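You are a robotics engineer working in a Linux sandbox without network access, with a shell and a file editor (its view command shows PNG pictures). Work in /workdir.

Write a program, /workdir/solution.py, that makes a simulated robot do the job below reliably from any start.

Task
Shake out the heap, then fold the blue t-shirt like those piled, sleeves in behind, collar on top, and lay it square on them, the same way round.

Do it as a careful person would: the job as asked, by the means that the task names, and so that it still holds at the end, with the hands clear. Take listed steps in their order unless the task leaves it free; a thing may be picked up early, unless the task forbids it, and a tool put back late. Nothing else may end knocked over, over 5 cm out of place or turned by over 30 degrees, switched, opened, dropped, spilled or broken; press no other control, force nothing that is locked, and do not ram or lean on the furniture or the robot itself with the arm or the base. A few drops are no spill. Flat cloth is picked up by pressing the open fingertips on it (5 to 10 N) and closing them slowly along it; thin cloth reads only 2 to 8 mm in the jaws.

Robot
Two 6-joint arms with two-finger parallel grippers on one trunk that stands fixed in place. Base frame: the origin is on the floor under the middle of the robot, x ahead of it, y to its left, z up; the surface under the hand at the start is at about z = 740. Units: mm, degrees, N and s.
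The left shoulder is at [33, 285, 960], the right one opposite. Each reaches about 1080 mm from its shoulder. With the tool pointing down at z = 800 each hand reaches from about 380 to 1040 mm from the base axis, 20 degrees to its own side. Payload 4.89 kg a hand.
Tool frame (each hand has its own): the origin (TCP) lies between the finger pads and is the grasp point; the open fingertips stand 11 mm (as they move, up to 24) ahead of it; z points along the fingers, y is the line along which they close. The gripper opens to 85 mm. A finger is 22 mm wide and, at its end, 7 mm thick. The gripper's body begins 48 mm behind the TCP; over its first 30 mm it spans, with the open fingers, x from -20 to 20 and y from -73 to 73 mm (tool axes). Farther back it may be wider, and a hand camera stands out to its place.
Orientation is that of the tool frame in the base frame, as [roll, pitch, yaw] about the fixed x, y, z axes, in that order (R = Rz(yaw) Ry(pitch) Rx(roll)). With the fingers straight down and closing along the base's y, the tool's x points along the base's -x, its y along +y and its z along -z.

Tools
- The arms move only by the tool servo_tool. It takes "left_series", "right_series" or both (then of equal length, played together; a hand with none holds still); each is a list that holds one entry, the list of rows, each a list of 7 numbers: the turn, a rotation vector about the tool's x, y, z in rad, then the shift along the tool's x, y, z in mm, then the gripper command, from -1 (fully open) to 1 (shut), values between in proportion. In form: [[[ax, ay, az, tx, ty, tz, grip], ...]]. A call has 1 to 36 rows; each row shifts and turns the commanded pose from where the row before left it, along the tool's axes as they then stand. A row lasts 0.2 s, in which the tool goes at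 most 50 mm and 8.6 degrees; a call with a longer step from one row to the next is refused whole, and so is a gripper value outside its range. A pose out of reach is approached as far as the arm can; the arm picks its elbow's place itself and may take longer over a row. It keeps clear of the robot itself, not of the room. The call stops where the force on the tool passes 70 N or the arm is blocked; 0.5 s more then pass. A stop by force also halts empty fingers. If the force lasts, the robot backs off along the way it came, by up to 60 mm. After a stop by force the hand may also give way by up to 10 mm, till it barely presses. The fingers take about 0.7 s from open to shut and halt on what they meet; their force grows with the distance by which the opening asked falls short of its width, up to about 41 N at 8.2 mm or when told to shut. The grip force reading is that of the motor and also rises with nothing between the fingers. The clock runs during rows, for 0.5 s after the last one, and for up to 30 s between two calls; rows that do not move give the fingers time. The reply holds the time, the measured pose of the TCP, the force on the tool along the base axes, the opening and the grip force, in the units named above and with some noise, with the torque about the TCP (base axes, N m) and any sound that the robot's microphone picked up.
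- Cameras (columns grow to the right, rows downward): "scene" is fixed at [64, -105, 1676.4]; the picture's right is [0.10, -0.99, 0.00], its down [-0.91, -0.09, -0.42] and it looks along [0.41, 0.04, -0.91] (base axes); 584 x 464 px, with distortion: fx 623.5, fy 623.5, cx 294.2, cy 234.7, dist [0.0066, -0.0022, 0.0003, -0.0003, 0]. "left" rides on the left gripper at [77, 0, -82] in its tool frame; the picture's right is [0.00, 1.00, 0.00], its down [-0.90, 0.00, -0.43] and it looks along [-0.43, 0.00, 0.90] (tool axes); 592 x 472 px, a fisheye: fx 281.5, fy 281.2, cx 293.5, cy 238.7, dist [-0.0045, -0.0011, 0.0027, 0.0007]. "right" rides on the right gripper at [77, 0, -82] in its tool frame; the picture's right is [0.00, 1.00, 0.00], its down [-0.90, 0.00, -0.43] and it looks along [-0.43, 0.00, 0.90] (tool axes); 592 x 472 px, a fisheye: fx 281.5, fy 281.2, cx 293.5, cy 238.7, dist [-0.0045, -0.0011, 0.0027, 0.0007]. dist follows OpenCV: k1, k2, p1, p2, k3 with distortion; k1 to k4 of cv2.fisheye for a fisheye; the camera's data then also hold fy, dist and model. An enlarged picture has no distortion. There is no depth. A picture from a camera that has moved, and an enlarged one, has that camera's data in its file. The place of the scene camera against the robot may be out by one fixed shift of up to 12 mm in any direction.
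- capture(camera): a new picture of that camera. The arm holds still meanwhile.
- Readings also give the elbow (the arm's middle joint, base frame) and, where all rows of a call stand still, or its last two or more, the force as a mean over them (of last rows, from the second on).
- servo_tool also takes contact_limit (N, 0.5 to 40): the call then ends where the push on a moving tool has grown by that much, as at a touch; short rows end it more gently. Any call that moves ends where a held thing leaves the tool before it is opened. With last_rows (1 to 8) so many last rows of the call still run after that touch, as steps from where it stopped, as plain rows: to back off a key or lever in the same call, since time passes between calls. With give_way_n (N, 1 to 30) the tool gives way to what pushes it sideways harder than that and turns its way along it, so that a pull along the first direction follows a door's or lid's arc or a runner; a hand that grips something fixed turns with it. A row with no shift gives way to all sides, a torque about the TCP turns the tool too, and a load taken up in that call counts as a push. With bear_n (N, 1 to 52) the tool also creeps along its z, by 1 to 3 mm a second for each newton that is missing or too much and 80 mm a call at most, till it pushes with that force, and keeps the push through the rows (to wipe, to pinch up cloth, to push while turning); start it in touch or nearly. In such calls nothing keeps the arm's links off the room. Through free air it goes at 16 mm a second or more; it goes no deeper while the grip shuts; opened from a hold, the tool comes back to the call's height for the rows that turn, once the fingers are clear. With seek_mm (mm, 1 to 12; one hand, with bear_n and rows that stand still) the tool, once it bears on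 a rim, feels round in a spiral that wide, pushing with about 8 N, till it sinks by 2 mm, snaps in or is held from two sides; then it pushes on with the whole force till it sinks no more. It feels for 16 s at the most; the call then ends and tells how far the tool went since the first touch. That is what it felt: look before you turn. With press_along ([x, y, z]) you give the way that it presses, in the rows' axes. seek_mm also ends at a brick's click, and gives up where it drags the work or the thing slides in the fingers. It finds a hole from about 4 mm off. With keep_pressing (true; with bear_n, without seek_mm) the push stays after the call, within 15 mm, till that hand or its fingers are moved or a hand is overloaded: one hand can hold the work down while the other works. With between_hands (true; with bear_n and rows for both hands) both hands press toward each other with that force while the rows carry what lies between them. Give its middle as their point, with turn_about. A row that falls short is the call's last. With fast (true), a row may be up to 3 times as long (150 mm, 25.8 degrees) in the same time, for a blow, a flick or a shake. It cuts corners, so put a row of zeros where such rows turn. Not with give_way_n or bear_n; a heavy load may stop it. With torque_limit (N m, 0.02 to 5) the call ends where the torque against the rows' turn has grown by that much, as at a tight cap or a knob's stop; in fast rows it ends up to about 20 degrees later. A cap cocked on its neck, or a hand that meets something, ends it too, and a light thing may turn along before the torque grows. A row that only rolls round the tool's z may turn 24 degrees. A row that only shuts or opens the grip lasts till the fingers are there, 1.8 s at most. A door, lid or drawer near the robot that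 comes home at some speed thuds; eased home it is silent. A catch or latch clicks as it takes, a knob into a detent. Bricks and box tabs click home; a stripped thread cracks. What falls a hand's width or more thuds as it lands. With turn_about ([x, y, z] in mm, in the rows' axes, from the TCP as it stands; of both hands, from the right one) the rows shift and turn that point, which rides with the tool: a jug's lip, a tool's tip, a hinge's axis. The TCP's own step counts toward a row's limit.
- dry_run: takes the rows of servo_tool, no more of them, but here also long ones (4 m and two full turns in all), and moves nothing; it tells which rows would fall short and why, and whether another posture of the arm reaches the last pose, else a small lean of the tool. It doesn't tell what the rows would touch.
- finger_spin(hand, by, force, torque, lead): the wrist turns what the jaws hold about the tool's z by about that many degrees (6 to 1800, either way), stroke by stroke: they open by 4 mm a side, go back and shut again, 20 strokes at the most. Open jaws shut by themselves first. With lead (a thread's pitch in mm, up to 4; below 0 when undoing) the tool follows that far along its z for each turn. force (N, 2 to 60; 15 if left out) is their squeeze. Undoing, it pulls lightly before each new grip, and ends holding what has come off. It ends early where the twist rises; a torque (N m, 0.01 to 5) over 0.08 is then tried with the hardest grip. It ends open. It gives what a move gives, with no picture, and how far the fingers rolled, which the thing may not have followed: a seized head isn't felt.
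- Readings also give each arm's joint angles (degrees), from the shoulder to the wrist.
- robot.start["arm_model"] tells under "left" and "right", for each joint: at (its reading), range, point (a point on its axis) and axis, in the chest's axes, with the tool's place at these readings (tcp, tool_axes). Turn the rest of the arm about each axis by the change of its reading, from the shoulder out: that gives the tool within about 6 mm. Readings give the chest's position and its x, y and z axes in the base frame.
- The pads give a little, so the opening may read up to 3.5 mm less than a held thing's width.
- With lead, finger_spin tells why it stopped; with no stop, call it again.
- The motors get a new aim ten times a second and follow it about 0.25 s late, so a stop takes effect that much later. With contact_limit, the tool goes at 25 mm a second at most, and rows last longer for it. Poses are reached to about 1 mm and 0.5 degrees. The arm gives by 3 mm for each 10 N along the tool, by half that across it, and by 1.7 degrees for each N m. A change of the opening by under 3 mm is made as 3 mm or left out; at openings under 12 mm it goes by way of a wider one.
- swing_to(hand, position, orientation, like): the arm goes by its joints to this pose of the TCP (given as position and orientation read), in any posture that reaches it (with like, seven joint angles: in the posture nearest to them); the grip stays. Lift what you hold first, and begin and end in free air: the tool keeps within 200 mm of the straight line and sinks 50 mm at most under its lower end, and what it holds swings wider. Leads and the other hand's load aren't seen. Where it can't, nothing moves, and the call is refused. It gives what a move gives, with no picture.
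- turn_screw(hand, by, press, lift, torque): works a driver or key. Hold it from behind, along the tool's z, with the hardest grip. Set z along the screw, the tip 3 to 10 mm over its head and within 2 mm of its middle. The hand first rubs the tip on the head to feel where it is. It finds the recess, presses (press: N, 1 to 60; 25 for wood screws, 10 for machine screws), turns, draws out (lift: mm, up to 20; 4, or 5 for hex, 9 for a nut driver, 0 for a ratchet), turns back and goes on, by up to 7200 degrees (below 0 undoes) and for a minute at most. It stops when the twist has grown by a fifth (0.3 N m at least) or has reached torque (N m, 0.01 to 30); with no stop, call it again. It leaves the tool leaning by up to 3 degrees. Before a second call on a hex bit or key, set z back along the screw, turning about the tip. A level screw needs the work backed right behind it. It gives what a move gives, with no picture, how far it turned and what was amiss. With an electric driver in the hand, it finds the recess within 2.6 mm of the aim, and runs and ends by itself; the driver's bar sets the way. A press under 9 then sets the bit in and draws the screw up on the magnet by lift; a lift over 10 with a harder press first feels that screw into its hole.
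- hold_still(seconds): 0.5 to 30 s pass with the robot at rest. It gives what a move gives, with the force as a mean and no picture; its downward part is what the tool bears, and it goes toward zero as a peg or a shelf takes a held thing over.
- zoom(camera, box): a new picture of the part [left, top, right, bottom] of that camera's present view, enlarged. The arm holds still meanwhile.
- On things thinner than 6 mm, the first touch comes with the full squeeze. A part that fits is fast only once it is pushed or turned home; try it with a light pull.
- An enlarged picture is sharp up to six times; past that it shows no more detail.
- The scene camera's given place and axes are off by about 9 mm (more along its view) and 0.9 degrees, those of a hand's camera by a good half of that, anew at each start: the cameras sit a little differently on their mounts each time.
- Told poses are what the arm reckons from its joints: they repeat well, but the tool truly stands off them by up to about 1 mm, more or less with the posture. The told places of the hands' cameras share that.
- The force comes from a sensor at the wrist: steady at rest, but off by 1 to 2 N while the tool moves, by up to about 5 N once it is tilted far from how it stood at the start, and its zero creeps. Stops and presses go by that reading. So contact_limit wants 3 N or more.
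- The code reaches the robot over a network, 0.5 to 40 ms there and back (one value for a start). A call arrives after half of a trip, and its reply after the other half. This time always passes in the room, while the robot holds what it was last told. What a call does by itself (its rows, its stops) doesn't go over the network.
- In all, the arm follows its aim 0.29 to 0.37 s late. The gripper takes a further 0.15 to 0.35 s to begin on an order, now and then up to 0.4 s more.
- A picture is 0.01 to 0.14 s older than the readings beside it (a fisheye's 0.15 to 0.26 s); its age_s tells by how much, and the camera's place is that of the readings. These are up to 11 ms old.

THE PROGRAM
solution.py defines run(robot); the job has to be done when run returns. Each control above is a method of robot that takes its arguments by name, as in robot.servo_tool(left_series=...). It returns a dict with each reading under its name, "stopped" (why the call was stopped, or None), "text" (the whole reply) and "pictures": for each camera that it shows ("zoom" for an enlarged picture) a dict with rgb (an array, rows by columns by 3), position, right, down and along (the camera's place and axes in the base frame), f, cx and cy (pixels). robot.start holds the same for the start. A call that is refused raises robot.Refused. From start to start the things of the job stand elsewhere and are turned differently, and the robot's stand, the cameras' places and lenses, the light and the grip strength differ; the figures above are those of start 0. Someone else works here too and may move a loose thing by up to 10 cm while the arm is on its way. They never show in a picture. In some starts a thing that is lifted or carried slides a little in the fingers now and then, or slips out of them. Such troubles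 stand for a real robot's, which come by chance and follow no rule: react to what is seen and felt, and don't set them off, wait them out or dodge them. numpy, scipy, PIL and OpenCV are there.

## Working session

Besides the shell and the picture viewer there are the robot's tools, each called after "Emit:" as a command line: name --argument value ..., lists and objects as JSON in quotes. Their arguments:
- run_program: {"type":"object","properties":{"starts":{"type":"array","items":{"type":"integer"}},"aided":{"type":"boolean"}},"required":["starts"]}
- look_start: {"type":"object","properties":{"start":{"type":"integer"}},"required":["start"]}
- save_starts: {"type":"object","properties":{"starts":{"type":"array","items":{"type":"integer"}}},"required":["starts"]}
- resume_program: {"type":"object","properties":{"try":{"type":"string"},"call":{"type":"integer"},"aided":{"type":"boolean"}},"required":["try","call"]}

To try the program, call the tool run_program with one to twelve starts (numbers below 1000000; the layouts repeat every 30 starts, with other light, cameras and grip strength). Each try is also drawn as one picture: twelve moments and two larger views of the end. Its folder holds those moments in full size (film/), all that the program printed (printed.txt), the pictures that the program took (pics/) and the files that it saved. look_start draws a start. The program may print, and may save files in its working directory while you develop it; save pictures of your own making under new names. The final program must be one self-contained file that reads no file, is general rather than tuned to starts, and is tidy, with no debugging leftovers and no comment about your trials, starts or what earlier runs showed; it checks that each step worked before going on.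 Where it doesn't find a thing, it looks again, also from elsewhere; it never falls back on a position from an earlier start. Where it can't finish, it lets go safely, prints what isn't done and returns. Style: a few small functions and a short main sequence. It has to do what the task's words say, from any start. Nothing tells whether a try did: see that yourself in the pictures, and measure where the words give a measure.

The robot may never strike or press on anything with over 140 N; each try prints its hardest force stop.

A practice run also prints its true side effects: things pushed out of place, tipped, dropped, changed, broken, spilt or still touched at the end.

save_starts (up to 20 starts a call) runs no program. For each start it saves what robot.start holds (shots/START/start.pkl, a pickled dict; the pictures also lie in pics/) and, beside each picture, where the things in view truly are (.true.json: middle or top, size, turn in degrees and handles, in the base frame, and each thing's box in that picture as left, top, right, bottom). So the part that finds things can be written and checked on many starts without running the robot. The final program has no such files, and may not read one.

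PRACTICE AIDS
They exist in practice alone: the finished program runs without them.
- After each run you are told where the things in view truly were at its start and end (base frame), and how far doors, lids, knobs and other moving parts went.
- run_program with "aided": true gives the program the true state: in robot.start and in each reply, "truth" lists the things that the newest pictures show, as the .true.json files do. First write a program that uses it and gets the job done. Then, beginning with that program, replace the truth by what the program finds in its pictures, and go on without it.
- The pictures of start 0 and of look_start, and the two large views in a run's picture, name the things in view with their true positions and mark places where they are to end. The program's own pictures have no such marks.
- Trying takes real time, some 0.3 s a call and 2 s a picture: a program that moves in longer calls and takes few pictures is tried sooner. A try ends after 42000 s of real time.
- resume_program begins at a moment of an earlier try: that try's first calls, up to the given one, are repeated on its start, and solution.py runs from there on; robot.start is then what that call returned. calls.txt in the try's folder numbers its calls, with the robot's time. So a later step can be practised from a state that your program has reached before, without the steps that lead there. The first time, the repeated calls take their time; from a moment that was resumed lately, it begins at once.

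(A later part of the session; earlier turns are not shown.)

```bash
cd /workdir; ls; ls dev; wc -l dev/p*.py dev/e9.py dev/debug.py solution.py; cat dev/mk.sh dev/mall.sh; nproc
```

```text
dev
out
pics
runs
shots
solution.py
start0
cache
debug.py
e1.py
e2.py
e3.py
e4.py
e5.py
e6.py
e7.py
e8.py
e9.py
fv.py
gap.py
gap2.py
geo.py
kin.py
lay.py
layouts.py
lib0.py
lib1.py
looks.py
m2.py
m3.py
m4.py
m5.py
m6.py
m7.py
m8.py
m9.py
mall.sh
mk.sh
mock.py
mont.py
mont2.py
old_p1c.py
old_p1d.py
old_p3c.py
old_p3d.py
old_p4.py
old_p4b.py
old_p4c.py
old_p4d.py
p1_arms.py
p2_see.py
p3_shirt.py
p4_do.py
show.py
st.py
t1.py
t2.py
t3.py
t4.py
t5.py
t6.py
t7.py
tv.py
v.py
  188 dev/p1_arms.py
  175 dev/p2_see.py
  175 dev/p3_shirt.py
  325 dev/p4_do.py
   82 dev/e9.py
   34 dev/debug.py
  979 solution.py
 1958 total
cd /workdir/dev; cat p1_arms.py p2_see.py p3_shirt.py p4_do.py debug.py $1 > ../solution.py
cd /workdir; w=$1; shift
(python dev/m9.py $w $(seq 0 14) > /tmp/a.txt 2>&1 &  python dev/m9.py $w $(seq 15 29) > /tmp/b.txt 2>&1; wait); cat /tmp/a.txt /tmp/b.txt | grep -v -e '^   ->' -e '^   sides' -e '^   pile' -e '^  heap' -e '^  tip' -e '^  ends' | awk '/^==/{h=$0;next} /^ flank/{f=$0;next} {if(h)print h; h=""; print f, $0}' | cut -c1-230
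2
```

```bash
cd /workdir; cat dev/p1_arms.py
```

```text
"""Shake out the t-shirt, fold it like those on the pile and lay it on them."""
import cv2
import numpy as np
from scipy.spatial import cKDTree
from scipy.spatial.transform import Rotation

TABLE = 740.0
LEFT, RIGHT = HANDS = ("left", "right")
SIDE = {LEFT: 1, RIGHT: -1}
ARM_BASE = {LEFT: np.array([60.0, 420.0, 960.0]), RIGHT: np.array([60.0, -420.0, 960.0])}
TIP = 24.0          # shut fingertips ahead of the TCP
WRIST = 266.0       # wrist behind the shut fingertips
OPEN = 85.0
GIVE = 0.3          # mm that the arm yields to each newton
BITE = 50.0         # opening with which flat cloth is pinched


class Trouble(Exception):
    """A step did not work; the hands let go and the shirt is looked at anew."""


def unit(degrees):
    a = np.radians(degrees)
    return np.array([np.cos(a), np.sin(a)])


def bearing(v):
    return np.degrees(np.arctan2(v[1], v[0]))


def across(v):
    """v turned a quarter to the left."""
    return np.stack([-v[..., 1], v[..., 0]], -1)


# ---------------------------------------------------------------- the arms
# A pose is [x, y, z of the shut fingertips, yaw, lean towards x, lean towards y].

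def attitude(p):
    lean = Rotation.from_rotvec([p[5], -p[4], 0], degrees=True)
    return lean * Rotation.from_euler("ZY", [p[3], 180], degrees=True)


def heading(hand, xy):
    """Bearing of the plane in which the arm reaches for xy."""
    d = np.asarray(xy)[:2] - ARM_BASE[hand][:2]
    return bearing(d) + SIDE[hand] * np.degrees(np.arcsin(min(1, 134 / np.hypot(*d))))


def extension(hand, tip, leans):
    """Distance from shoulder to wrist for each lean of the fingers."""
    along = Rotation.from_rotvec(np.c_[leans[:, 1], -leans[:, 0], 0 * leans[:, 0]], degrees=True).apply([0, 0, -1])
    w = tip - WRIST * along - ARM_BASE[hand]
    r = np.maximum(np.hypot(w[:, 0], w[:, 1]), 135)
    plane = np.arctan2(w[:, 1], w[:, 0]) + SIDE[hand] * np.arcsin(134 / r)
    pitch = np.arctan2(along[:, 0] * np.cos(plane) + along[:, 1] * np.sin(plane), -along[:, 2])
    return np.hypot(np.sqrt(r * r - 134 ** 2) - 100 * np.cos(pitch), w[:, 2] - 100 * np.sin(pitch))


def pose(hand, xy, z, yaw, level=False, lean=np.zeros(2)):
    """Fingers down, leaning no more than reach asks; `level` keeps both tips equally high."""
    tip = np.array([xy[0], xy[1], z], float)
    plane = heading(hand, tip)
    yaw = np.clip(yaw, plane - 168, plane + 168)
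    more = np.arange(-34.0, 35) if level else np.arange(-30.0, 100)
    leans = lean + more[:, None] * unit(yaw if level else plane) - level * (lean @ unit(yaw + 90)) * unit(yaw + 90)
    reach = extension(hand, tip, leans)
    strain = np.maximum(reach - 785, 0) + np.maximum(270 - reach, 0)
    return np.r_[tip, yaw, leans[np.argmin(strain + 0.3 * np.abs(more))]]


def level_yaw(hand, xy, yaw):
    """The yaw nearest to this one at which the hand reaches xy with both fingertips on the table."""
    for share in np.linspace(0, 1, 7):
        nearer = yaw + share * ((heading(hand, xy) - yaw + 90) % 180 - 90)
        p = pose(hand, xy, TABLE + 30, nearer, level=True)
        if extension(hand, p[:3], p[None, 4:])[0] < 788:
            break
    return nearer


def radius(hand, xy):
    return np.linalg.norm(xy - ARM_BASE[hand][:2], axis=-1)


def farthest(hand, y, radius):
    """The greatest x at this y within `radius` of the arm's base."""
    base = ARM_BASE[hand]
    return base[0] + np.sqrt(max(radius ** 2 - (y - base[1]) ** 2, 0))


class Arms:
    def __init__(self, robot):
        self.robot, self.reading = robot, robot.start
        self.opening = {h: OPEN if self.width(h) > 12 else 0.0 for h in HANDS}
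        self.pose = {h: self.measured(h) for h in HANDS}
        self.corner = np.full(2, np.inf)

    def poses(self, places, level=False):
        """A pose for each hand's (xy, z, yaw). Wrists lean away from each other, the trunk and the walls."""
        apart, most = np.zeros(2), {h: 0.0 if radius(h, place[0]) > 900 else 32.0 for h, place in places.items()}
        x, y = places[LEFT][0] if LEFT in places else (0, 0)
        outward = np.clip((470 - x) / 4, 0, 50) * np.clip((-y - 60) / 160, 0, 1)
        for _ in range(4):
            result = {}
            for h, (xy, z, yaw) in places.items():
                lean = -SIDE[h] * unit(bearing(apart)) * min(np.linalg.norm(apart), most[h])
                lean += np.clip((xy - self.corner + [115, 90]) / [2, 4.5], 0, [30, 16]) - [outward, 0]
                result[h] = pose(h, xy, z, yaw, level, lean)
            if len(result) == 2:
                gap = np.subtract(*(result[h][:2] - attitude(result[h]).apply([0, 0, WRIST])[:2] for h in HANDS))
                apart += unit(bearing(gap)) * max(245 + 35 * (0 in most.values()) - np.linalg.norm(gap), 0) / 9
        return result

    def width(self, hand):
        return self.reading[hand + "_grip_width"]

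    def holds(self, hand, least=0.4):
        return self.opening[hand] == 0 and self.width(hand) > least

    def force(self, hand):
        return np.array(self.reading[hand + "_force"], float)

    def tool(self, hand):
        turn = Rotation.from_euler("xyz", self.reading[hand + "_orientation"], degrees=True)
        return np.array(self.reading[hand + "_position"], float), turn

    def measured(self, hand):
        tcp, turn = self.tool(hand)
        along = turn.apply([0, 0, 1])
        lean = unit(bearing(along)) * np.degrees(np.arccos(np.clip(-along[2], -1, 1)))
        upright = Rotation.from_rotvec([-lean[1], lean[0], 0], degrees=True) * turn
        plane = heading(hand, tcp)
        yaw = plane + (bearing(upright.apply([-1, 0, 0])) - plane + 180) % 360 - 180
        return np.r_[tcp + TIP * along, yaw, lean]

    def rows(self, hand, track):
        at, turn = self.tool(hand)
        last, rows = self.pose[hand], []
        for p, opening in track:
            step = np.zeros(6)
            if not np.array_equal(p, last):
                aim = attitude(p)
                tcp = p[:3] - aim.apply([0, 0, TIP])
                step = np.r_[(turn.inv() * aim).as_rotvec(), turn.inv().apply(tcp - at)]
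                at, turn, last = tcp, aim, p
            rows.append([*step.tolist(), float(1 - 2 * opening / OPEN)])
        return rows

    def go(self, *legs, **options):
        """Each leg is a dict: a pose for left and right, `grip` ({hand: opening}), `step` (mm a row)."""
        now, opening = dict(self.pose), dict(self.opening)
        hands = [h for h in HANDS if any(h in leg or h in leg.get("grip", ()) for leg in legs)]
        tracks = {h: [] for h in hands}
        for leg in legs:
            opening.update(leg.get("grip", {}))
            gap = {h: leg.get(h, now[h]) - now[h] for h in hands}
            n = max(max(np.linalg.norm(g[:3]) / leg.get("step", 90), np.linalg.norm(g[3:]) / 18)
                    for g in gap.values())
            n = max(1, int(np.ceil(n - 0.1)))
            for h in hands:
                tracks[h] += [(now[h] + gap[h] * (k / n), opening[h]) for k in range(1, n + 1)]
                now[h] = tracks[h][-1][0]
        for first in range(0, len(tracks[hands[0]]), 36):
            self.play({h: t[first:first + 36] for h, t in tracks.items()}, options or {"fast": True})

    def play(self, tracks, options):
        series = {h + "_series": [self.rows(h, t)] for h, t in tracks.items()}
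        try:
            self.reading = self.robot.servo_tool(**series, **options)
        except self.robot.Refused as why:
            self.pose = {h: self.measured(h) for h in HANDS}
            raise Trouble(f"a move was refused: {why}")
        stopped = self.reading["stopped"]
        if any(np.linalg.norm((self.measured(h) - track[-1][0])[:3]) > 40 for h, track in tracks.items()):
            stopped = stopped or "an arm fell short of its aim"
        for h, track in tracks.items():
            self.pose[h], self.opening[h] = track[-1]
            if stopped or np.linalg.norm((self.measured(h) - self.pose[h])[:3]) > 4:
                self.pose[h] = self.measured(h)
            if stopped:
                self.opening[h] = min(self.width(h), OPEN) if self.width(h) > 12 else 0.0
        if stopped:
            raise Trouble(stopped)

    def picture(self, camera):
        return self.robot.capture(camera=camera)["pictures"][camera]
```

```bash
cd /workdir; cat dev/p2_see.py
```

```text
# ---------------------------------------------------------------- seeing

CELL = 2.0
WOOD = -0.41        # blueness of the table
GRID = np.stack(np.meshgrid(np.arange(100, 1300, CELL), np.arange(-860, 940, CELL), indexing="ij"), -1)

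# Half of the flat shirt's outline: mm to the side of its middle, mm down from the collar.
COLLAR, SHOULDER, ARMPIT, HEM = (80, 0), (207, 66), (234, 275), (230, 677)
BODY = [[(-80, 0), (-40, 20), (40, 20), COLLAR, SHOULDER], [(234, 295), (232, 480)]]
SLEEVES = [[SHOULDER, (368, 177), (283, 280), ARMPIT]], [[SHOULDER, (339, 219), (281, 305), (234, 288)]]
CORNER = [[(231, 540), HEM, (90, 677)]]
FOLDED = [(0, 8), (70, 0), (85, 14), (137, 22), (137, 352), (0, 352)]


def project(pic, points):
    """Pixel of each point in a hand's fisheye picture, and whether it lies in view."""
    d = points - np.asarray(pic["position"])
    x, y, z = d @ np.asarray(pic["right"]), d @ np.asarray(pic["down"]), d @ np.asarray(pic["along"])
    r = np.hypot(x, y) + 1e-9
    angle = np.arctan2(r, z)
    scale = angle * np.polyval([*pic["dist"][::-1], 1], angle ** 2) / r
    u, v = pic["cx"] + pic["f"] * x * scale, pic["cy"] + pic["fy"] * y * scale
    rows, columns = pic["rgb"].shape[:2]
    return u, v, (angle < 1.0) & (u > 1) & (v > 1) & (u < columns - 2) & (v < rows - 2)


def blueness(pic):
    """log(blue / red), balanced on the wood; nan on the dark fingers."""
    rgb = cv2.GaussianBlur(np.asarray(pic["rgb"], np.float32), (0, 0), 0.7) + 3
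    blue, bright = np.log(rgb[..., 2] / rgb[..., 0]), rgb.max(2)
    wood = (blue < -0.2) & (bright > 90)
    if wood.sum() > 3000:
        blue -= np.median(blue[wood]) - WOOD
    dark = (bright < 0.3 * np.percentile(bright, 90)) & (blue < 0.55)
    blue[cv2.dilate(cv2.morphologyEx(dark.astype("u1"), cv2.MORPH_OPEN, disc(4)), disc(4)) > 0] = np.nan
    return blue


def disc(mm):
    return cv2.getStructuringElement(cv2.MORPH_ELLIPSE, (2 * int(mm / CELL) + 1,) * 2)


def plan(pics, z):
    """Blueness of the plane at height z on GRID, from the picture that sees each place best."""
    points = np.dstack([GRID[::4, ::4], np.full(GRID[::4, ::4].shape[:2], z)])
    fine = [(np.indices(GRID.shape[:2])[k] / 4).astype("f4") for k in (1, 0)]
    total, weights = 0, 0
    for pic in pics:
        u, v, seen = project(pic, points)
        worth = seen * (np.linalg.norm(points - np.asarray(pic["position"]), axis=2) / 500) ** -16
        u, v, worth = (cv2.remap(a.astype("f4"), *fine, cv2.INTER_LINEAR) for a in (u, v, worth))
        blue = cv2.remap(blueness(pic), u, v, cv2.INTER_LINEAR, borderValue=np.nan)
        worth[np.isnan(blue)] = 0
        total, weights = total + np.nan_to_num(blue) * worth, weights + worth
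    return np.where(weights > 0, total / np.maximum(weights, 1e-30), np.nan)


def largest(mask):
    count, labels, stats, _ = cv2.connectedComponentsWithStats(mask.astype("u1"))
    return labels == 1 + np.argmax(stats[1:, cv2.CC_STAT_AREA]) if count > 1 else labels > 0


def filled(mask):
    outlines, _ = cv2.findContours(mask.astype("u1"), cv2.RETR_EXTERNAL, cv2.CHAIN_APPROX_NONE)
    return cv2.drawContours(np.zeros(mask.shape, "u1"), outlines, -1, 1, -1) > 0


def blue_parts(blue):
    core = cv2.morphologyEx((blue > 0.45).astype("u1"), cv2.MORPH_OPEN, disc(4))
    return (cv2.dilate(core, disc(4)) > 0) & (blue > 0.12)


def rim(mask, blue):
    """Points and outward normals of the mask's outline where it borders on wood."""
    outlines, _ = cv2.findContours(mask.astype("u1"), cv2.RETR_EXTERNAL, cv2.CHAIN_APPROX_NONE)
    j, i = np.vstack([o[::2, 0] for o in outlines]).T
    slope = np.stack([g[i, j] for g in np.gradient(cv2.GaussianBlur(mask.astype("f4"), (0, 0), 2.5))], -1)
    normals = -slope / (np.linalg.norm(slope, axis=1, keepdims=True) + 1e-9)
    points = GRID[i, j] + normals * CELL / 2
    real = at(blue, points + 7 * normals) < -0.1
    return points[real], normals[real]


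def at(chart, points):
    cells = np.clip(np.round((points - GRID[0, 0]) / CELL).astype(int), 0, np.array(chart.shape) - 1)
    return chart[cells[..., 0], cells[..., 1]]


def turned(points, degrees):
    c, s = unit(degrees)
    return np.asarray(points, float) @ np.array([[c, s], [-s, c]])


def pattern(lines, side=1):
    """Points and outward normals along lines of corners, in a frame whose x points to the collar."""
    lines = [np.array([(-down, side * out) for out, down in line], float) for line in lines]
    points, normals = [], []
    for a, b in (pair for line in lines for pair in zip(line, line[1:])):
        length = np.linalg.norm(b - a)
        n = int(np.ceil(length / 12))
        points += [a + (b - a) * (k + 0.5) / n for k in range(n)]
        normals += [-side * across((b - a) / length)] * n
    return np.array(points), np.array(normals)


class Match:
    """A pattern drawn onto an outline: its origin, the bearing of its x and the share of it that fits."""

    def __init__(self, edge, shape, centre, angle):
        points, normals = edge
        tree, middle = cKDTree(np.c_[points, 14 * normals]), shape[0].mean(0)
        for limit in (25, 20, 16, 13, 11, 11, 11):
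            own, facing = turned(shape[0] - middle, angle), turned(shape[1], angle)
            distance, k = tree.query(np.c_[centre + own, 14 * facing])
            fits = distance < limit
            lever = np.c_[facing, np.sum(across(own) * facing, 1) / 100][fits]
            off = np.sum((points[k] - centre - own) * facing, 1)[fits]
            shift = np.linalg.solve(lever.T @ lever + 0.3 * np.eye(3), lever.T @ off)
            centre, angle = centre + shift[:2], angle + np.degrees(shift[2] / 100)
        self.origin, self.angle = centre - turned(middle, angle), angle
        self.share, self.misfit = fits.mean(), np.minimum(distance, 11).mean()

    def place(self, out, down):
        return self.origin + turned(np.stack([-np.asarray(down), out], -1), self.angle)


def matches(edge, shape, angles, about=None, count=8):
    """The likeliest places of a pattern on an outline, found by votes."""
    points, normals = edge[0][::2], edge[1][::2]
    peaks = []
    for angle in angles if len(points) > 20 else ():
        i, j = np.nonzero(normals @ turned(shape[1], angle).T > 0.93)
        votes = points[i] - turned(shape[0] - shape[0].mean(0), angle)[j]
        if about is not None:
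            votes = votes[np.linalg.norm(votes - about, axis=1) < 110]
        box = np.histogram2d(*votes.T, bins=(120, 180), range=((100, 1300), (-860, 940)))[0]
        box = cv2.GaussianBlur(box, (3, 3), 0.8)
        k = np.unravel_index(np.argmax(box), box.shape)
        peaks.append((-box[k], angle, GRID[0, 0] + 10 * np.array(k) + 5))
    return [Match(edge, shape, centre, angle) for _, angle, centre in sorted(peaks)[:count]]


class Pile:
    """The folded shirts: middle, bearing of the collar, size and height of the top."""

    def __init__(self, pics, top=TABLE + 45):
        blue = plan(pics, top - 6)
        mask = blue_parts(blue)
        if not mask.any():
            raise Trouble("the pile is not in view")
        edge, shape = rim(mask, blue), [np.vstack(a) for a in zip(pattern([FOLDED]), pattern([FOLDED], -1))]
        found = matches(edge, shape, range(0, 360, 4))
        found += [Match(edge, shape, m.origin + turned(shape[0].mean(0), m.angle), m.angle + 180) for m in found]
        best = min(found, key=lambda m: m.misfit, default=None)
        if best is None or best.share < 0.5:
            raise Trouble("the pile is not in view")
        self.angle, self.top, self.share = (best.angle + 180) % 360 - 180, top, best.share
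        points, normals = turned(edge[0] - best.origin, -best.angle), turned(edge[1], -best.angle)

        def side(axis, sign, expected):
            own = points[(sign * normals[:, axis] > 0.8) & (np.abs(points[:, axis] - expected) < 15)
                         & (np.abs(points - [-FOLDED[-1][1] / 2, 0]) < 200).all(1), axis]
            return sign * np.percentile(sign * own, 85 if expected == 0 else 50) if len(own) > 10 else expected

        half, length = FOLDED[-2]
        collar, fold, left, right = side(0, 1, 0), side(0, -1, -length), side(1, 1, half), side(1, -1, -half)
        self.length, self.width = collar - fold, left - right
        self.centre = best.place((left + right) / 2, -(collar + fold) / 2)
        self.left = self.centre[1] + np.abs(unit(self.angle)[::-1]) @ [self.length, self.width] / 2

    def covers(self, points, margin):
        own = np.abs(turned(points - self.centre, -self.angle))
        return (own[..., 0] < self.length / 2 + margin) & (own[..., 1] < self.width / 2 + margin)
```

```bash
cd /workdir; cat dev/p3_shirt.py
```

```text
class Bench:
    """The table's edges and the pile."""

    def __init__(self, pics):
        blue = plan(pics, TABLE)
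        wood = cv2.morphologyEx((blue < -0.2).astype("u1"), cv2.MORPH_OPEN, disc(10)) > 0
        wood &= largest(cv2.dilate((wood | blue_parts(blue)).astype("u1"), disc(6)))
        xs, ys = GRID[wood.sum(1) * CELL > 200, 0, 0], GRID[0, wood.sum(0) * CELL > 200, 1]
        if not len(xs) or not len(ys):
            raise Trouble("the table is not in view")
        self.near, self.far, self.left = xs[0], xs[-1], ys[-1]
        self.pile = Pile([p for p in pics if p["position"][1] < 0])

    def workable(self, points):
        """Whether the fingers can come down on the table at these points."""
        x, y = points[..., 0], points[..., 1]
        return ((x > max(self.near + 22, 345)) & (x < self.far - 88) & (y < self.left - 14)
                & ~self.pile.covers(points, 42))


class Shirt:
    """The loose shirt as seen from above."""

    def __init__(self, pics, bench, z=TABLE + 5):
        self.bench, self.blue = bench, plan(pics, z)
        off = np.maximum.reduce([GRID[..., 0] - bench.far, GRID[..., 1] - bench.left, bench.near - GRID[..., 0]])
        self.blue[bench.pile.covers(GRID, 22) | (off > 70)] = np.nan
        parts = blue_parts(self.blue)
        self.blue[(off > -12) & ~parts] = WOOD
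        self.mask = filled(largest(cv2.morphologyEx(parts.astype("u1"), cv2.MORPH_CLOSE, disc(6))))
        self.points = GRID[self.mask]
        if len(self.points) * CELL ** 2 < 6000:
            raise Trouble("the shirt is not in view")
        self.edge = rim(self.mask, self.blue)
        self.depth = cv2.distanceTransform(self.mask.astype("u1"), cv2.DIST_L2, 5) * CELL
        shade = cv2.medianBlur((np.nan_to_num(self.blue, nan=1).clip(0, 1) * 255).astype("u1"), 31) / 255
        self.lettering = GRID[(self.depth > 8) & (self.blue < shade - 0.3)]

    def tip(self, hand, score):
        """The point in reach, a little inside the outline, at which `score` is highest."""
        inside = GRID[self.depth >= 16]
        inside = inside[self.bench.workable(inside) & (radius(hand, inside) < 1000)]
        if not len(inside):
            raise Trouble("the shirt lies out of reach")
        return inside[np.argmax(score(inside))]

    def axis(self):
        """The direction, to the left, of the outline's longest chord, and its length."""
        hull = cv2.convexHull(self.points.astype("f4"))[:, 0]
        chords = (hull[:, None] - hull).reshape(-1, 2)
        chord = chords[np.argmax(np.linalg.norm(chords, axis=1))]
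        return unit((bearing(chord) + 20) % 180 - 20), np.linalg.norm(chord)

    def last_cloth(self, start, way, inset):
        """Going from `start` along `way`: the point that lies `inset` before the cloth ends."""
        line = start + np.arange(0, 160.0)[:, None] * way
        return line[np.argmin(np.r_[at(self.mask, line[:-1]), False])] - inset * way

    def collar(self, start, up):
        """Where the line from `start` along `up` is level with the top of the collar."""
        along, aside = turned(self.points - start, -bearing(up)).T
        return start + up * (np.sort(np.where(np.abs(aside) < 130, along, 0))[-25] + 2)

    def flanks(self):
        """The sides of the shirt that lie flat from collar to armpit, the clearest first."""
        found = []
        for side in (1, -1):
            shapes = [pattern(BODY + sleeve, side) for sleeve in SLEEVES]
            fits = [Flank(self, m, side) for s in shapes for m in matches(self.edge, s, range(0, 360, 6), count=5)]
            found += sorted(fits, key=lambda f: -f.score)[:1]
        return sorted(found, key=lambda f: -f.score)

    def free_side(self):
        """Shoulder and hem corner of the near side of a shirt that lies doubled from collar to hem, or None."""
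        shapes = [pattern([[(150, 36)] + sleeve[0]]) for sleeve in SLEEVES]
        fits = [m for shape in shapes for m in matches(self.edge, shape, range(30, 85, 6), count=4)]
        sleeve = min(fits, key=lambda m: m.misfit, default=None)
        if sleeve is None or sleeve.share < 0.72:
            return None
        points, normals = self.edge
        notch = (np.linalg.norm(points - sleeve.place(265, 290), axis=1) < 50) & (normals @ unit(sleeve.angle) < -0.7)
        due, top = sleeve.place(*HEM), sleeve.place(205, 80)
        corner = self.tip(RIGHT, lambda p: p @ unit(sleeve.angle + 150) - 1e4 * (np.linalg.norm(p - due, axis=1) > 240))
        if notch.sum() > 2 and 470 < np.linalg.norm(corner - sleeve.place(355, 195)) < 590:
            return {LEFT: self.tip(LEFT, lambda p: -np.linalg.norm(p - top, axis=1)), RIGHT: corner}


class Flank:
    """One side of the shirt: shoulder, sleeve and side seam, and the hem's corner if it lies square."""

    def __init__(self, shirt, match, side):
        self.shirt, self.side, share, body = shirt, side, match.share, pattern(BODY, side)
        self.match = match = Match(shirt.edge, body, match.origin + turned(body[0].mean(0), match.angle), match.angle)
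        self.up, self.out = unit(match.angle), side * unit(match.angle + 90)
        out, down = np.meshgrid(np.arange(0, 200, 20), np.arange(90, 500, 20))
        self.score = (share + match.share) / 2 - 2 * np.mean(at(shirt.blue, match.place(side * out, down)) < -0.1)
        shape = pattern(CORNER, side)
        expected = match.origin + turned(shape[0].mean(0), match.angle)
        corners = matches(shirt.edge, shape, match.angle + np.arange(-18, 19, 6), expected, 3)
        self.corner = min(corners, key=lambda m: m.misfit, default=None)
        own = turned(shirt.lettering - match.origin, -match.angle)
        self.lettering = np.sum((np.abs(own[:, 0] + 185) < 45) & (np.abs(own[:, 1]) < 110)) * CELL ** 2

    def square(self):
        if self.corner is None or self.corner.share < 0.75:
            return False
        seam = self.corner.place(self.side * HEM[0], HEM[1]) - self.match.place(self.side * ARMPIT[0], ARMPIT[1])
        return abs(np.linalg.norm(seam) - HEM[1] + ARMPIT[1]) < 40 and abs(seam @ self.out) < 45

    def shoulder(self, out):
        return self.shirt.last_cloth(self.match.place(self.side * out, 100), self.up, 20)

    def hem(self, out):
        return self.shirt.last_cloth(self.corner.place(self.side * out, HEM[1] - 60), -unit(self.corner.angle), 20)

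    def hem_corner(self):
        """The corner between side seam and hem, if there is one near its due place."""
        due = self.match.place(self.side * HEM[0], HEM[1])
        corner = self.shirt.tip(RIGHT, lambda p: p @ (0.5 * self.out - self.up)
                                - 1e4 * (np.linalg.norm(p - due, axis=1) > 170))
        return corner if np.linalg.norm(corner - due) <= 170 else None

    def sleeve(self):
        """The outermost point of the sleeve at which the left hand can pinch it, or None."""
        points = self.match.place(self.side * np.array([332, 318, 305, 290, 275]), [186, 190, 190, 175, 155])
        points = points[(at(self.shirt.depth, points) > 14) & self.shirt.bench.workable(points)]
        return min(points, key=lambda p: max(radius(LEFT, p), 950), default=None)

    def crease(self, half):
        """The ends, at shoulder and hem, of the straight fold `half` beyond the middle, or None."""
        points, normals = self.shirt.edge
        down, out = (points - self.match.origin) @ -self.up, (points - self.match.origin) @ -self.out
        on = (normals @ self.out < -0.8) & (down > 70) & (down < 640) & (out > 60)
        if on.sum() < 80:
            return None
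        line = robust_line(down[on], out[on])
        ends, wave = np.polyval(line, [50, 650]), np.percentile(np.abs(out[on] - np.polyval(line, down[on])), 95)
        note("crease", ends, wave)  #DBG
        if wave < 14 and (np.abs(ends - half) < [16, 32]).all():
            return self.match.place(-self.side * ends, [50, 650])


class Strip:
    """The shirt with both sides folded in and its collar to the left, measured along its length."""

    def __init__(self, shirt):
        self.shirt, centre = shirt, shirt.points.mean(0)
        along, aside = turned(shirt.points - centre, -90).T
        stations = np.linspace(along.max() - 60, along.min() + 35, 40)
        slices = [aside[np.abs(along - s) < 4] for s in stations]
        sides = np.array([(s.max(), s.min()) if len(s) else (0, 0) for s in slices]).T
        lines = [robust_line(stations, side) for side in sides]
        self.bulge = max(np.max(sign * (s - np.polyval(k, stations))) for sign, s, k in zip((1, -1), sides, lines))
        self.widths = np.polyval(lines[0] - lines[1], stations[[0, -1]]) + CELL
        slope, offset = (lines[0] + lines[1]) / 2
        self.up = unit(90 + np.degrees(np.arctan(slope)))
        self.collar = shirt.collar(centre - [offset, 0], self.up)
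        points, normals = shirt.edge
        down, out = (self.collar - points) @ self.up, (points - self.collar) @ across(self.up)
        on = (normals @ self.up < -0.8) & (np.abs(out) < 115) & (down > 100)
        slope, self.length = robust_line(out[on], down[on]) if on.sum() > 12 else (0, down.max())
        self.skew = abs(slope) * self.widths[1] / 2

    def place(self, out, down):
        return self.collar - down * self.up + out * across(self.up)


def robust_line(x, y):
    weights = np.ones(len(x))
    for _ in range(8):
        line = np.polyfit(x, y, 1, w=weights)
        weights = 1 / np.hypot(y - np.polyval(line, x), 3)
    return line
```

```bash
cd /workdir; cat dev/p4_do.py
```

```text
# ---------------------------------------------------------------- handling

def look_poses(bench):
    """Both cameras look down on the free part of the table, each from its own end."""
    middle = (max(bench.near, 330) + bench.far) / 2 - 40
    y = bench.pile.left + 170
    return {LEFT: pose(LEFT, (min(middle, 780), bench.left - 210), TABLE + 340, -90),
            RIGHT: pose(RIGHT, (min(middle, farthest(RIGHT, y, 790)), y), TABLE + 340, 90),
            "grip": dict.fromkeys(HANDS, OPEN)}


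def pile_pose(pile, yaw=0):
    return pose(RIGHT, pile.centre - [10, 0], TABLE + 380, yaw)


def aside(bench):
    """The right hand out of the left one's way."""
    return {RIGHT: pose(RIGHT, (max(bench.pile.centre[0], 600), bench.pile.centre[1] - 80), TABLE + 380, 0)}


def survey(arms):
    arms.go({h: pose(h, (540, 260 * SIDE[h]), TABLE + 460, 0) for h in HANDS} | {"grip": dict.fromkeys(HANDS, OPEN)})
    bench = Bench([arms.picture(h) for h in HANDS])
    arms.corner = np.array([bench.far, bench.left])
    arms.go(look_poses(bench))
    return bench


def let_go(arms, hands, slide, *after, rise=4):
    """Open a little, slide off the cloth, which brushes its edge flat, and rise."""
    ends = {h: (p[:2] + slide, p[2] + rise, p[3]) for h in hands for p in [arms.pose[h]]}
    arms.go({"grip": dict.fromkeys(hands, 30.0)}, dict(arms.poses(ends), step=25),
            arms.poses({h: (xy - slide / 3, z + 80, yaw) for h, (xy, z, yaw) in ends.items()}), *after)


def touch_height(p, opening):
    """How far above a surface this pose stands when its lowest fingertip touches."""
    x, y = np.abs(attitude(p).as_matrix()[2, :2])
    return 11 * x + opening / 2 * y - tips_back(opening)


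def tips_back(opening):
    """How far the fingertips have drawn back at this opening."""
    return max(opening - 12, 0) ** 2 / 410


def press(arms, aims, force):
    """Feel for the surface under each aim; gives the poses that push on it with this force."""
    rest = {h: arms.force(h)[2] for h in aims}
    aims = {h: p - [0, 0, GIVE * 6, 0, 0, 0] for h, p in aims.items()}
    for _ in range(10):
        arms.go(aims, {}, {})
        push = {h: arms.force(h)[2] - rest[h] for h in aims}
        note("press", *[f"{h} {aims[h][2]:.1f} {push[h]:.1f}" for h in aims])  #DBG
        aims = {h: p - [0, 0, GIVE * (force - push[h]), 0, 0, 0] for h, p in aims.items()}
        if all(2.5 < f < 2 * force for f in push.values()):
            break
    return aims


def pinch(arms, spots, z=TABLE + 2, bite=BITE, inward=None, least=0.4, meanwhile=()):
    """Press the open fingertips on the cloth at each hand's (xy, yaw) and close them along it.

    The fingertip on the side of `inward` stays where it is, so that the cloth there is not dragged."""
    spots = {h: (xy, level_yaw(h, xy, yaw)) for h, (xy, yaw) in spots.items()}

    def over(height):
        return arms.poses({h: (xy, z + height, yaw) for h, (xy, yaw) in spots.items()}, level=height < 60)

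    def closing(p, opening):
        jaws = unit(p[3] + 90)
        drift = jaws * (0.65 if inward is None else np.sign(jaws @ inward)) * (bite - opening) / 2
        return p + [*drift, tips_back(bite) - tips_back(opening), 0, 0, 0]

    for bite, height, force in ((bite, 100, 8), (min(bite + 14, 78), 30, 10), (min(bite + 24, 82), 30, 10)):
        arms.go(dict(over(height), grip=dict.fromkeys(spots, bite), **dict(meanwhile)), dict(over(14), step=70), {})
        pressed = press(arms, {h: p + [0, 0, touch_height(p, bite), 0, 0, 0] for h, p in over(0).items()}, force)
        arms.go(*[{h: closing(p, opening) for h, p in pressed.items()} | {"grip": dict.fromkeys(spots, opening)}
                  for opening in (*np.linspace(bite, 13, int(bite / 6)), 0.0)], {})
        spots = {h: spot for h, spot in spots.items() if not arms.holds(h, least)}
        if not spots:
            return
    raise Trouble("the pinch took no cloth")


def pinch_pair(arms, points, inward=None):
    """Pinch with both hands so that both ridges run along the line between them."""
    line = (bearing(points[LEFT] - points[RIGHT]) + 90) % 360 - 90
    at_edge = points[LEFT][1] > arms.corner[1] - 100 and abs(line - 90) > 25
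    pinch(arms, {LEFT: (points[LEFT], -90 if at_edge else line - 180), RIGHT: (points[RIGHT], line)}, inward=inward)
    return Hold(arms, {LEFT: -180, RIGHT: 0})


class Hold:
    """Both hands on the cloth: the line between them is carried about as one."""

    def __init__(self, arms, yaw=None):
        left, right = arms.pose[LEFT], arms.pose[RIGHT]
        self.centre, self.z = (left + right)[:2] / 2, (left + right)[2] / 2
        self.span, self.angle = np.linalg.norm((left - right)[:2]), (bearing(left - right) + 90) % 360 - 90
        self.arms, self.yaw = arms, yaw or {h: arms.pose[h][3] - self.angle for h in HANDS}

    def to(self, centre=None, z=None, step=90, **changes):
        """A leg to a new place."""
        vars(self).update(changes)
        self.centre = self.centre if centre is None else np.asarray(centre, float)
        self.z = self.z if z is None else z
        half = unit(self.angle) * self.span / 2
        places = {h: (self.centre + SIDE[h] * half, self.z, self.angle + self.yaw[h]) for h in HANDS}
        return dict(self.arms.poses(places), step=step)

    def go(self, *legs):
        self.arms.go(*legs)
        if not all(self.arms.holds(h) for h in HANDS):
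            raise Trouble("the cloth slipped from the fingers")

    def lift(self, centre, z, angle=90):
        start, turn = np.r_[self.centre, self.z + 50], angle - self.angle
        legs = [self.to(z=self.z + 50)]
        for share in (0.33, 0.67, 1):
            place = start + (np.r_[centre, z] - start) * [share, share, min(1, 1.25 * share)]
            legs.append(self.to(place[:2], place[2], angle=angle - turn * (1 - share)))
        return legs

    def pull(self):
        return (self.arms.force(RIGHT) - self.arms.force(LEFT))[:2] @ unit(self.angle) / 2

    def stretch(self, most):
        """Draw the hands apart until the cloth between them is taut."""
        slack = self.pull()
        while self.span < most and self.pull() - slack < TAUT:
            step = 35 if self.pull() - slack < 0.6 else 15
            self.go(self.to(self.centre - unit(self.angle) * step / 2, span=self.span + step))
            note("stretch", self.span, self.pull(), slack)  #DBG

    def shake(self):
        z = self.z
        return [self.to(z=z + rise, step=130) for rise in (110, 0, 110, 0)]


def berth(bench, span):
    """The y of a hold's middle and its span, so that it fits between the pile and the table's end."""
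    first, last = bench.pile.left + 55, bench.left - 20
    span = min(span, last - first)
    return first + np.clip((last - first - span - 45) * 0.6, 0, 30) + span / 2, span


def trail(arms, bench, way):
    """Shake what the left hand holds and draw it out over the table, to the far left (way 1) or back (-1)."""
    if way > 0:
        start = max(bench.near + 170, 450), bench.pile.left + 170
        end = min(bench.far - 110, 930), bench.left - 120
    else:
        start = min(bench.far - 130, farthest(LEFT, bench.left - 120, 815)), bench.left - 120
        end = max(bench.near + 55, 380), bench.pile.left + 70
    start, end, held = np.r_[start, TABLE + 800], np.r_[end, TABLE + 18], arms.pose[LEFT]
    course = bearing(way * (end - start))
    yaw = course - 180 * (abs(held[3] - course) > 90)

    def through(a, b, shares, yaws):
        return [arms.poses({LEFT: (p[:2], p[2], np.interp(s, (0, 1), yaws))}) for s in shares for p in [a + (b - a) * s]]

    rise = through(held[:3] + [0, 0, 60], start, (0, 0.35, 0.7, 1), (held[3], yaw))
    shake = [{LEFT: rise[-1][LEFT] - [0, 0, drop, 0, 0, 0], "step": 130} for drop in (260, 0, 260, 0, 0, 0)]
    arms.go(*rise, *shake)
    if not arms.holds(LEFT):
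        raise Trouble("the cloth slipped from the fingers")
    arms.go(*through(start, end, (0.3, 0.6, 0.9, 1), (yaw, yaw)))
    let_go(arms, [LEFT], 15 * way * unit(course), {LEFT: look_poses(bench)[LEFT]} if way < 0 else {}, look_poses(bench))


def shake_heap(arms, bench, shirt):
    """Take the top of the heap in the left hand and shake it out."""
    xy = shirt.points.mean(0)
    yaw = heading(LEFT, xy)
    for height in (84, 50):
        arms.go({LEFT: pose(LEFT, xy, TABLE + height + 100, yaw), "grip": {LEFT: 58.0}} | aside(bench),
                {LEFT: pose(LEFT, xy, TABLE + height, yaw), "step": 50}, {"grip": {LEFT: 0.0}})
        if arms.holds(LEFT):
            break
    else:
        pinch(arms, {LEFT: (xy, yaw)}, TABLE + 10)
    trail(arms, bench, 1)


def shake_by_tip(arms, bench, shirt, way):
    """Take the tip that lies farthest along `way` in the left hand and shake the shirt out by it."""
    xy = shirt.tip(LEFT, lambda p: p @ way)
    yaw = -90 if xy[1] > bench.left - 100 else (bearing(xy - shirt.points.mean(0)) + 120) % 180 - 120
    note("tip", xy, yaw)  #DBG
    pinch(arms, {LEFT: (xy, yaw)}, meanwhile=aside(bench))
    trail(arms, bench, -1)


def spread(arms, bench, hold, start, end, slant):
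    """Lift what both hands hold, stretch and shake it, and lay it flat moving from x = start to x = end.

    The left hand keeps `slant` farther out than the right."""
    way, angle = np.sign(end - start), bearing([slant, 650])
    y, hold.span = berth(bench, hold.span - (30 if way > 0 else 0))
    hold.go(*hold.lift((min(start, farthest(RIGHT, bench.pile.left + 170, 930)), y), TABLE + DROP, angle))
    hold.stretch(780)
    taut, middle = hold.span, hold.centre
    y, span = berth(bench, taut * unit(angle)[1])
    slope = min(DROP, abs(end - start) / 1.06 + 16)
    hold.go(hold.to(middle + 45 * unit(angle), span=taut - 90), *hold.shake(), hold.to(middle, span=taut),
            *hold.shake()[:2], hold.to((start, y), span=span / unit(angle)[1], step=45), hold.to(),
            hold.to(z=TABLE + slope, step=45), hold.to((end - way * 45, y), TABLE + 58, step=65),
            hold.to((end, y), TABLE + 16, step=35))
    let_go(arms, HANDS, np.array([22 * way, 0]), look_poses(bench))


def spread_by_ends(arms, bench, shirt, ways):
    """Spread the shirt by the tips that lie farthest along each hand's way; they end at the far edge."""
    ends = {h: shirt.tip(h, lambda p: p @ ways[h]) for h in HANDS}
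    note("ends", ends)  #DBG
    right = min(bench.far - 112, farthest(RIGHT, bench.pile.left + 60, 965))
    left = min(bench.far - 112, farthest(LEFT, bench.left - 30, 1000), right + 130)
    end = (left + right) / 2
    spread(arms, bench, pinch_pair(arms, ends), max(end - DROP - 50, 320 + left - end), end, left - right)


def reachable(bench, points):
    return all(p is not None and bench.workable(p) and radius(h, p) < 1005 for h, p in points.items())


def spread_by_side(arms, bench, points, slant=0, inward=None):
    """Spread the shirt by a shoulder and the hem, so that this side ends folded at the near edge."""
    note("side", points, slant)  #DBG
    end = max(bench.near + 48 + slant / 2, 350 - slant / 4)
    start = min(bench.far - 55 - slant / 2, farthest(RIGHT, bench.pile.left + 85, 990) + slant / 2, end + DROP + 30)
    spread(arms, bench, pinch_pair(arms, points, inward), start, end, slant)


def fold_far_side(arms, bench, flank, crease):
    """Turn the far side of the face-down shirt over onto its back."""
    yaw = bearing(crease[0] - crease[1])
    out, yaws = unit(yaw - 90), {LEFT: yaw - 180, RIGHT: yaw}
    points = {LEFT: flank.sleeve(), RIGHT: flank.hem_corner()}
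    note("far side", points)  #DBG
    pinch(arms, {h: (points[h], yaws[h]) for h in HANDS}, inward=-out)
    start = {h: arms.pose[h] for h in HANDS}
    flap = {h: (p[:2] - crease[0]) @ out - WIDTH for h, p in start.items()}
    arms.go(*[dict(arms.poses({h: (p[:2] - out * share * 2 * flap[h], TABLE + 15 + rise * flap[h],
                                   p[3] + share * (yaws[h] - p[3])) for h, p in start.items()}), step=40)
              for share, rise in ((0.03, 0.1), (0.25, 0.48), (0.5, 0.8), (0.8, 0.42), (1, 0))])
    let_go(arms, HANDS, -55 * out, look_poses(bench), rise=-2)


def fold_in_half(arms, bench, strip):
    """Draw the strip within reach by its hem and turn its lower half over onto the upper."""
    up, side = strip.up, strip.widths[1] / 2 - 30
    points = {h: strip.shirt.last_cloth(strip.place(-SIDE[h] * side, strip.length - 80), -up, 17) for h in HANDS}
    note("half", points)  #DBG
    pinch(arms, {h: (p, bearing(up) - 90) for h, p in points.items()}, TABLE + 3, 46, up)
    hold, collar = Hold(arms), strip.collar
    held = (collar - hold.centre) @ up
    hang = held - LENGTH - ROLL
    within = ARM_BASE[RIGHT][1] + np.sqrt(max(880 ** 2 - (collar[0] - side - ARM_BASE[RIGHT][0]) ** 2, 0))
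    collar = collar - up * max(collar[1] - max(min(within, bench.left - 90), bench.pile.left + LENGTH + 45), 0)
    hold.go(hold.to(z=hold.z + 45, span=hold.span + 6, step=45),
            hold.to(collar - up * (LENGTH + 150), TABLE + hang, step=70), hold.to(collar - up * LENGTH, step=70), {})
    note("collar due", collar, "held", held, "hang", hang)  #DBG
    collar = Shirt([arms.picture(h) for h in HANDS], bench).collar(collar - up * 200, up)
    note("collar seen", collar)  #DBG
    end = collar - up * (LENGTH - hang)
    hold.go(hold.to(end - up * (hang - 50), TABLE + hang - 45, step=45), hold.to(end - up * 40, TABLE + 65, step=45),
            hold.to(end, TABLE + 18, step=30))
    let_go(arms, HANDS, 55 * up, look_poses(bench), rise=-5)


def lay_on_pile(arms, bench, packet):
    """Lift the face-down packet by its collar end, all layers together, and lay it face up on the pile."""
    arms.go({RIGHT: pile_pose(bench.pile)})
    pile = bench.pile = Pile([arms.picture(RIGHT)])
    hem = 2 * packet.length + ROLL - HEM[1] - 7
    inner, side = np.clip(hem + 38, 72, 94), packet.widths[0] / 2 - 22
    bite = inner - 18
    points = {h: packet.place(-SIDE[h] * side, inner - bite / 2) for h in HANDS}
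    note("pile", pile.centre, pile.angle, pile.length, pile.width, "pins", points, "hem", hem, "bite", bite)  #DBG
    pinch(arms, {h: (p, bearing(packet.up) - 90) for h, p in points.items()}, TABLE + 6, bite, -packet.up, 5.6)
    hold, up = Hold(arms), unit(pile.angle)
    down, leftward = turned(packet.collar - hold.centre, -bearing(packet.up))
    angle = pile.angle + 90 - np.degrees(np.arcsin(unit(hold.angle) @ packet.up))
    fold, hang = pile.centre - up * (pile.length / 2 - 3) + across(up) * leftward, packet.length - down
    end, z = fold + up * hang, pile.top + hang + 40
    hold.go(hold.to(z=hold.z + 40, step=40, span=hold.span + 6),
            hold.to(hold.centre - packet.up * hang * 0.6, z - 60, step=70),
            *hold.lift(fold, z, angle)[1:], hold.to(), hold.to(), hold.to())
    snap(arms, "over pile", ("scene",))  #DBG
    hold.go(hold.to(z=z - 45, step=25), hold.to(end - up * 45, pile.top + 70, step=45),
            hold.to(end, pile.top + 20, step=20))
    snap(arms, "landed", ("scene", "left", "right"))  #DBG
    sweep = min(bite + 5, (1040 - radius(LEFT, arms.pose[LEFT][:2])) / 0.7)
    note("sweep", sweep, VARIANT(bench))  #DBG
    let_go(arms, HANDS, max(sweep, 30) * up, look_poses(bench) | {RIGHT: pile_pose(pile)}, rise=VARIANT(bench))


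def put_down(arms, bench):
    """After trouble: lay down whatever is still held, over the free part of the table, and go back to look."""
    held = [h for h in HANDS if arms.holds(h) and arms.pose[h][2] > TABLE + 40]
    free = [h for h in HANDS if h not in held]
    if free:
        arms.go({"grip": dict.fromkeys(free, 40.0)},
                arms.poses({h: (p[:2], max(p[2], TABLE + 150), p[3]) for h in free for p in [arms.pose[h]]}))
    if held == [LEFT]:
        arms.go(aside(bench))
        return trail(arms, bench, 1)
    if held:
        y = bench.pile.left + 130
        apart = np.linalg.norm((arms.pose[LEFT] - arms.pose[RIGHT])[:2]) if LEFT in held else np.inf
        ys = {RIGHT: y, LEFT: min(y + apart, bench.left - 100)}
        x = max(bench.near + 150, 450)
        arms.go(arms.poses({h: ((x, ys[h]), TABLE + 480, -90 * SIDE[h]) for h in HANDS}),
                arms.poses({h: ((min(x + 330, 880), ys[h]), TABLE + 20, -90 * SIDE[h]) for h in held}))
        return let_go(arms, held, np.array([15, 0]), look_poses(bench))
    arms.go(look_poses(bench))


TAUT = 1.5
ROLL = 8
DROP = 530
WIDTH, LENGTH = 276, 360
```

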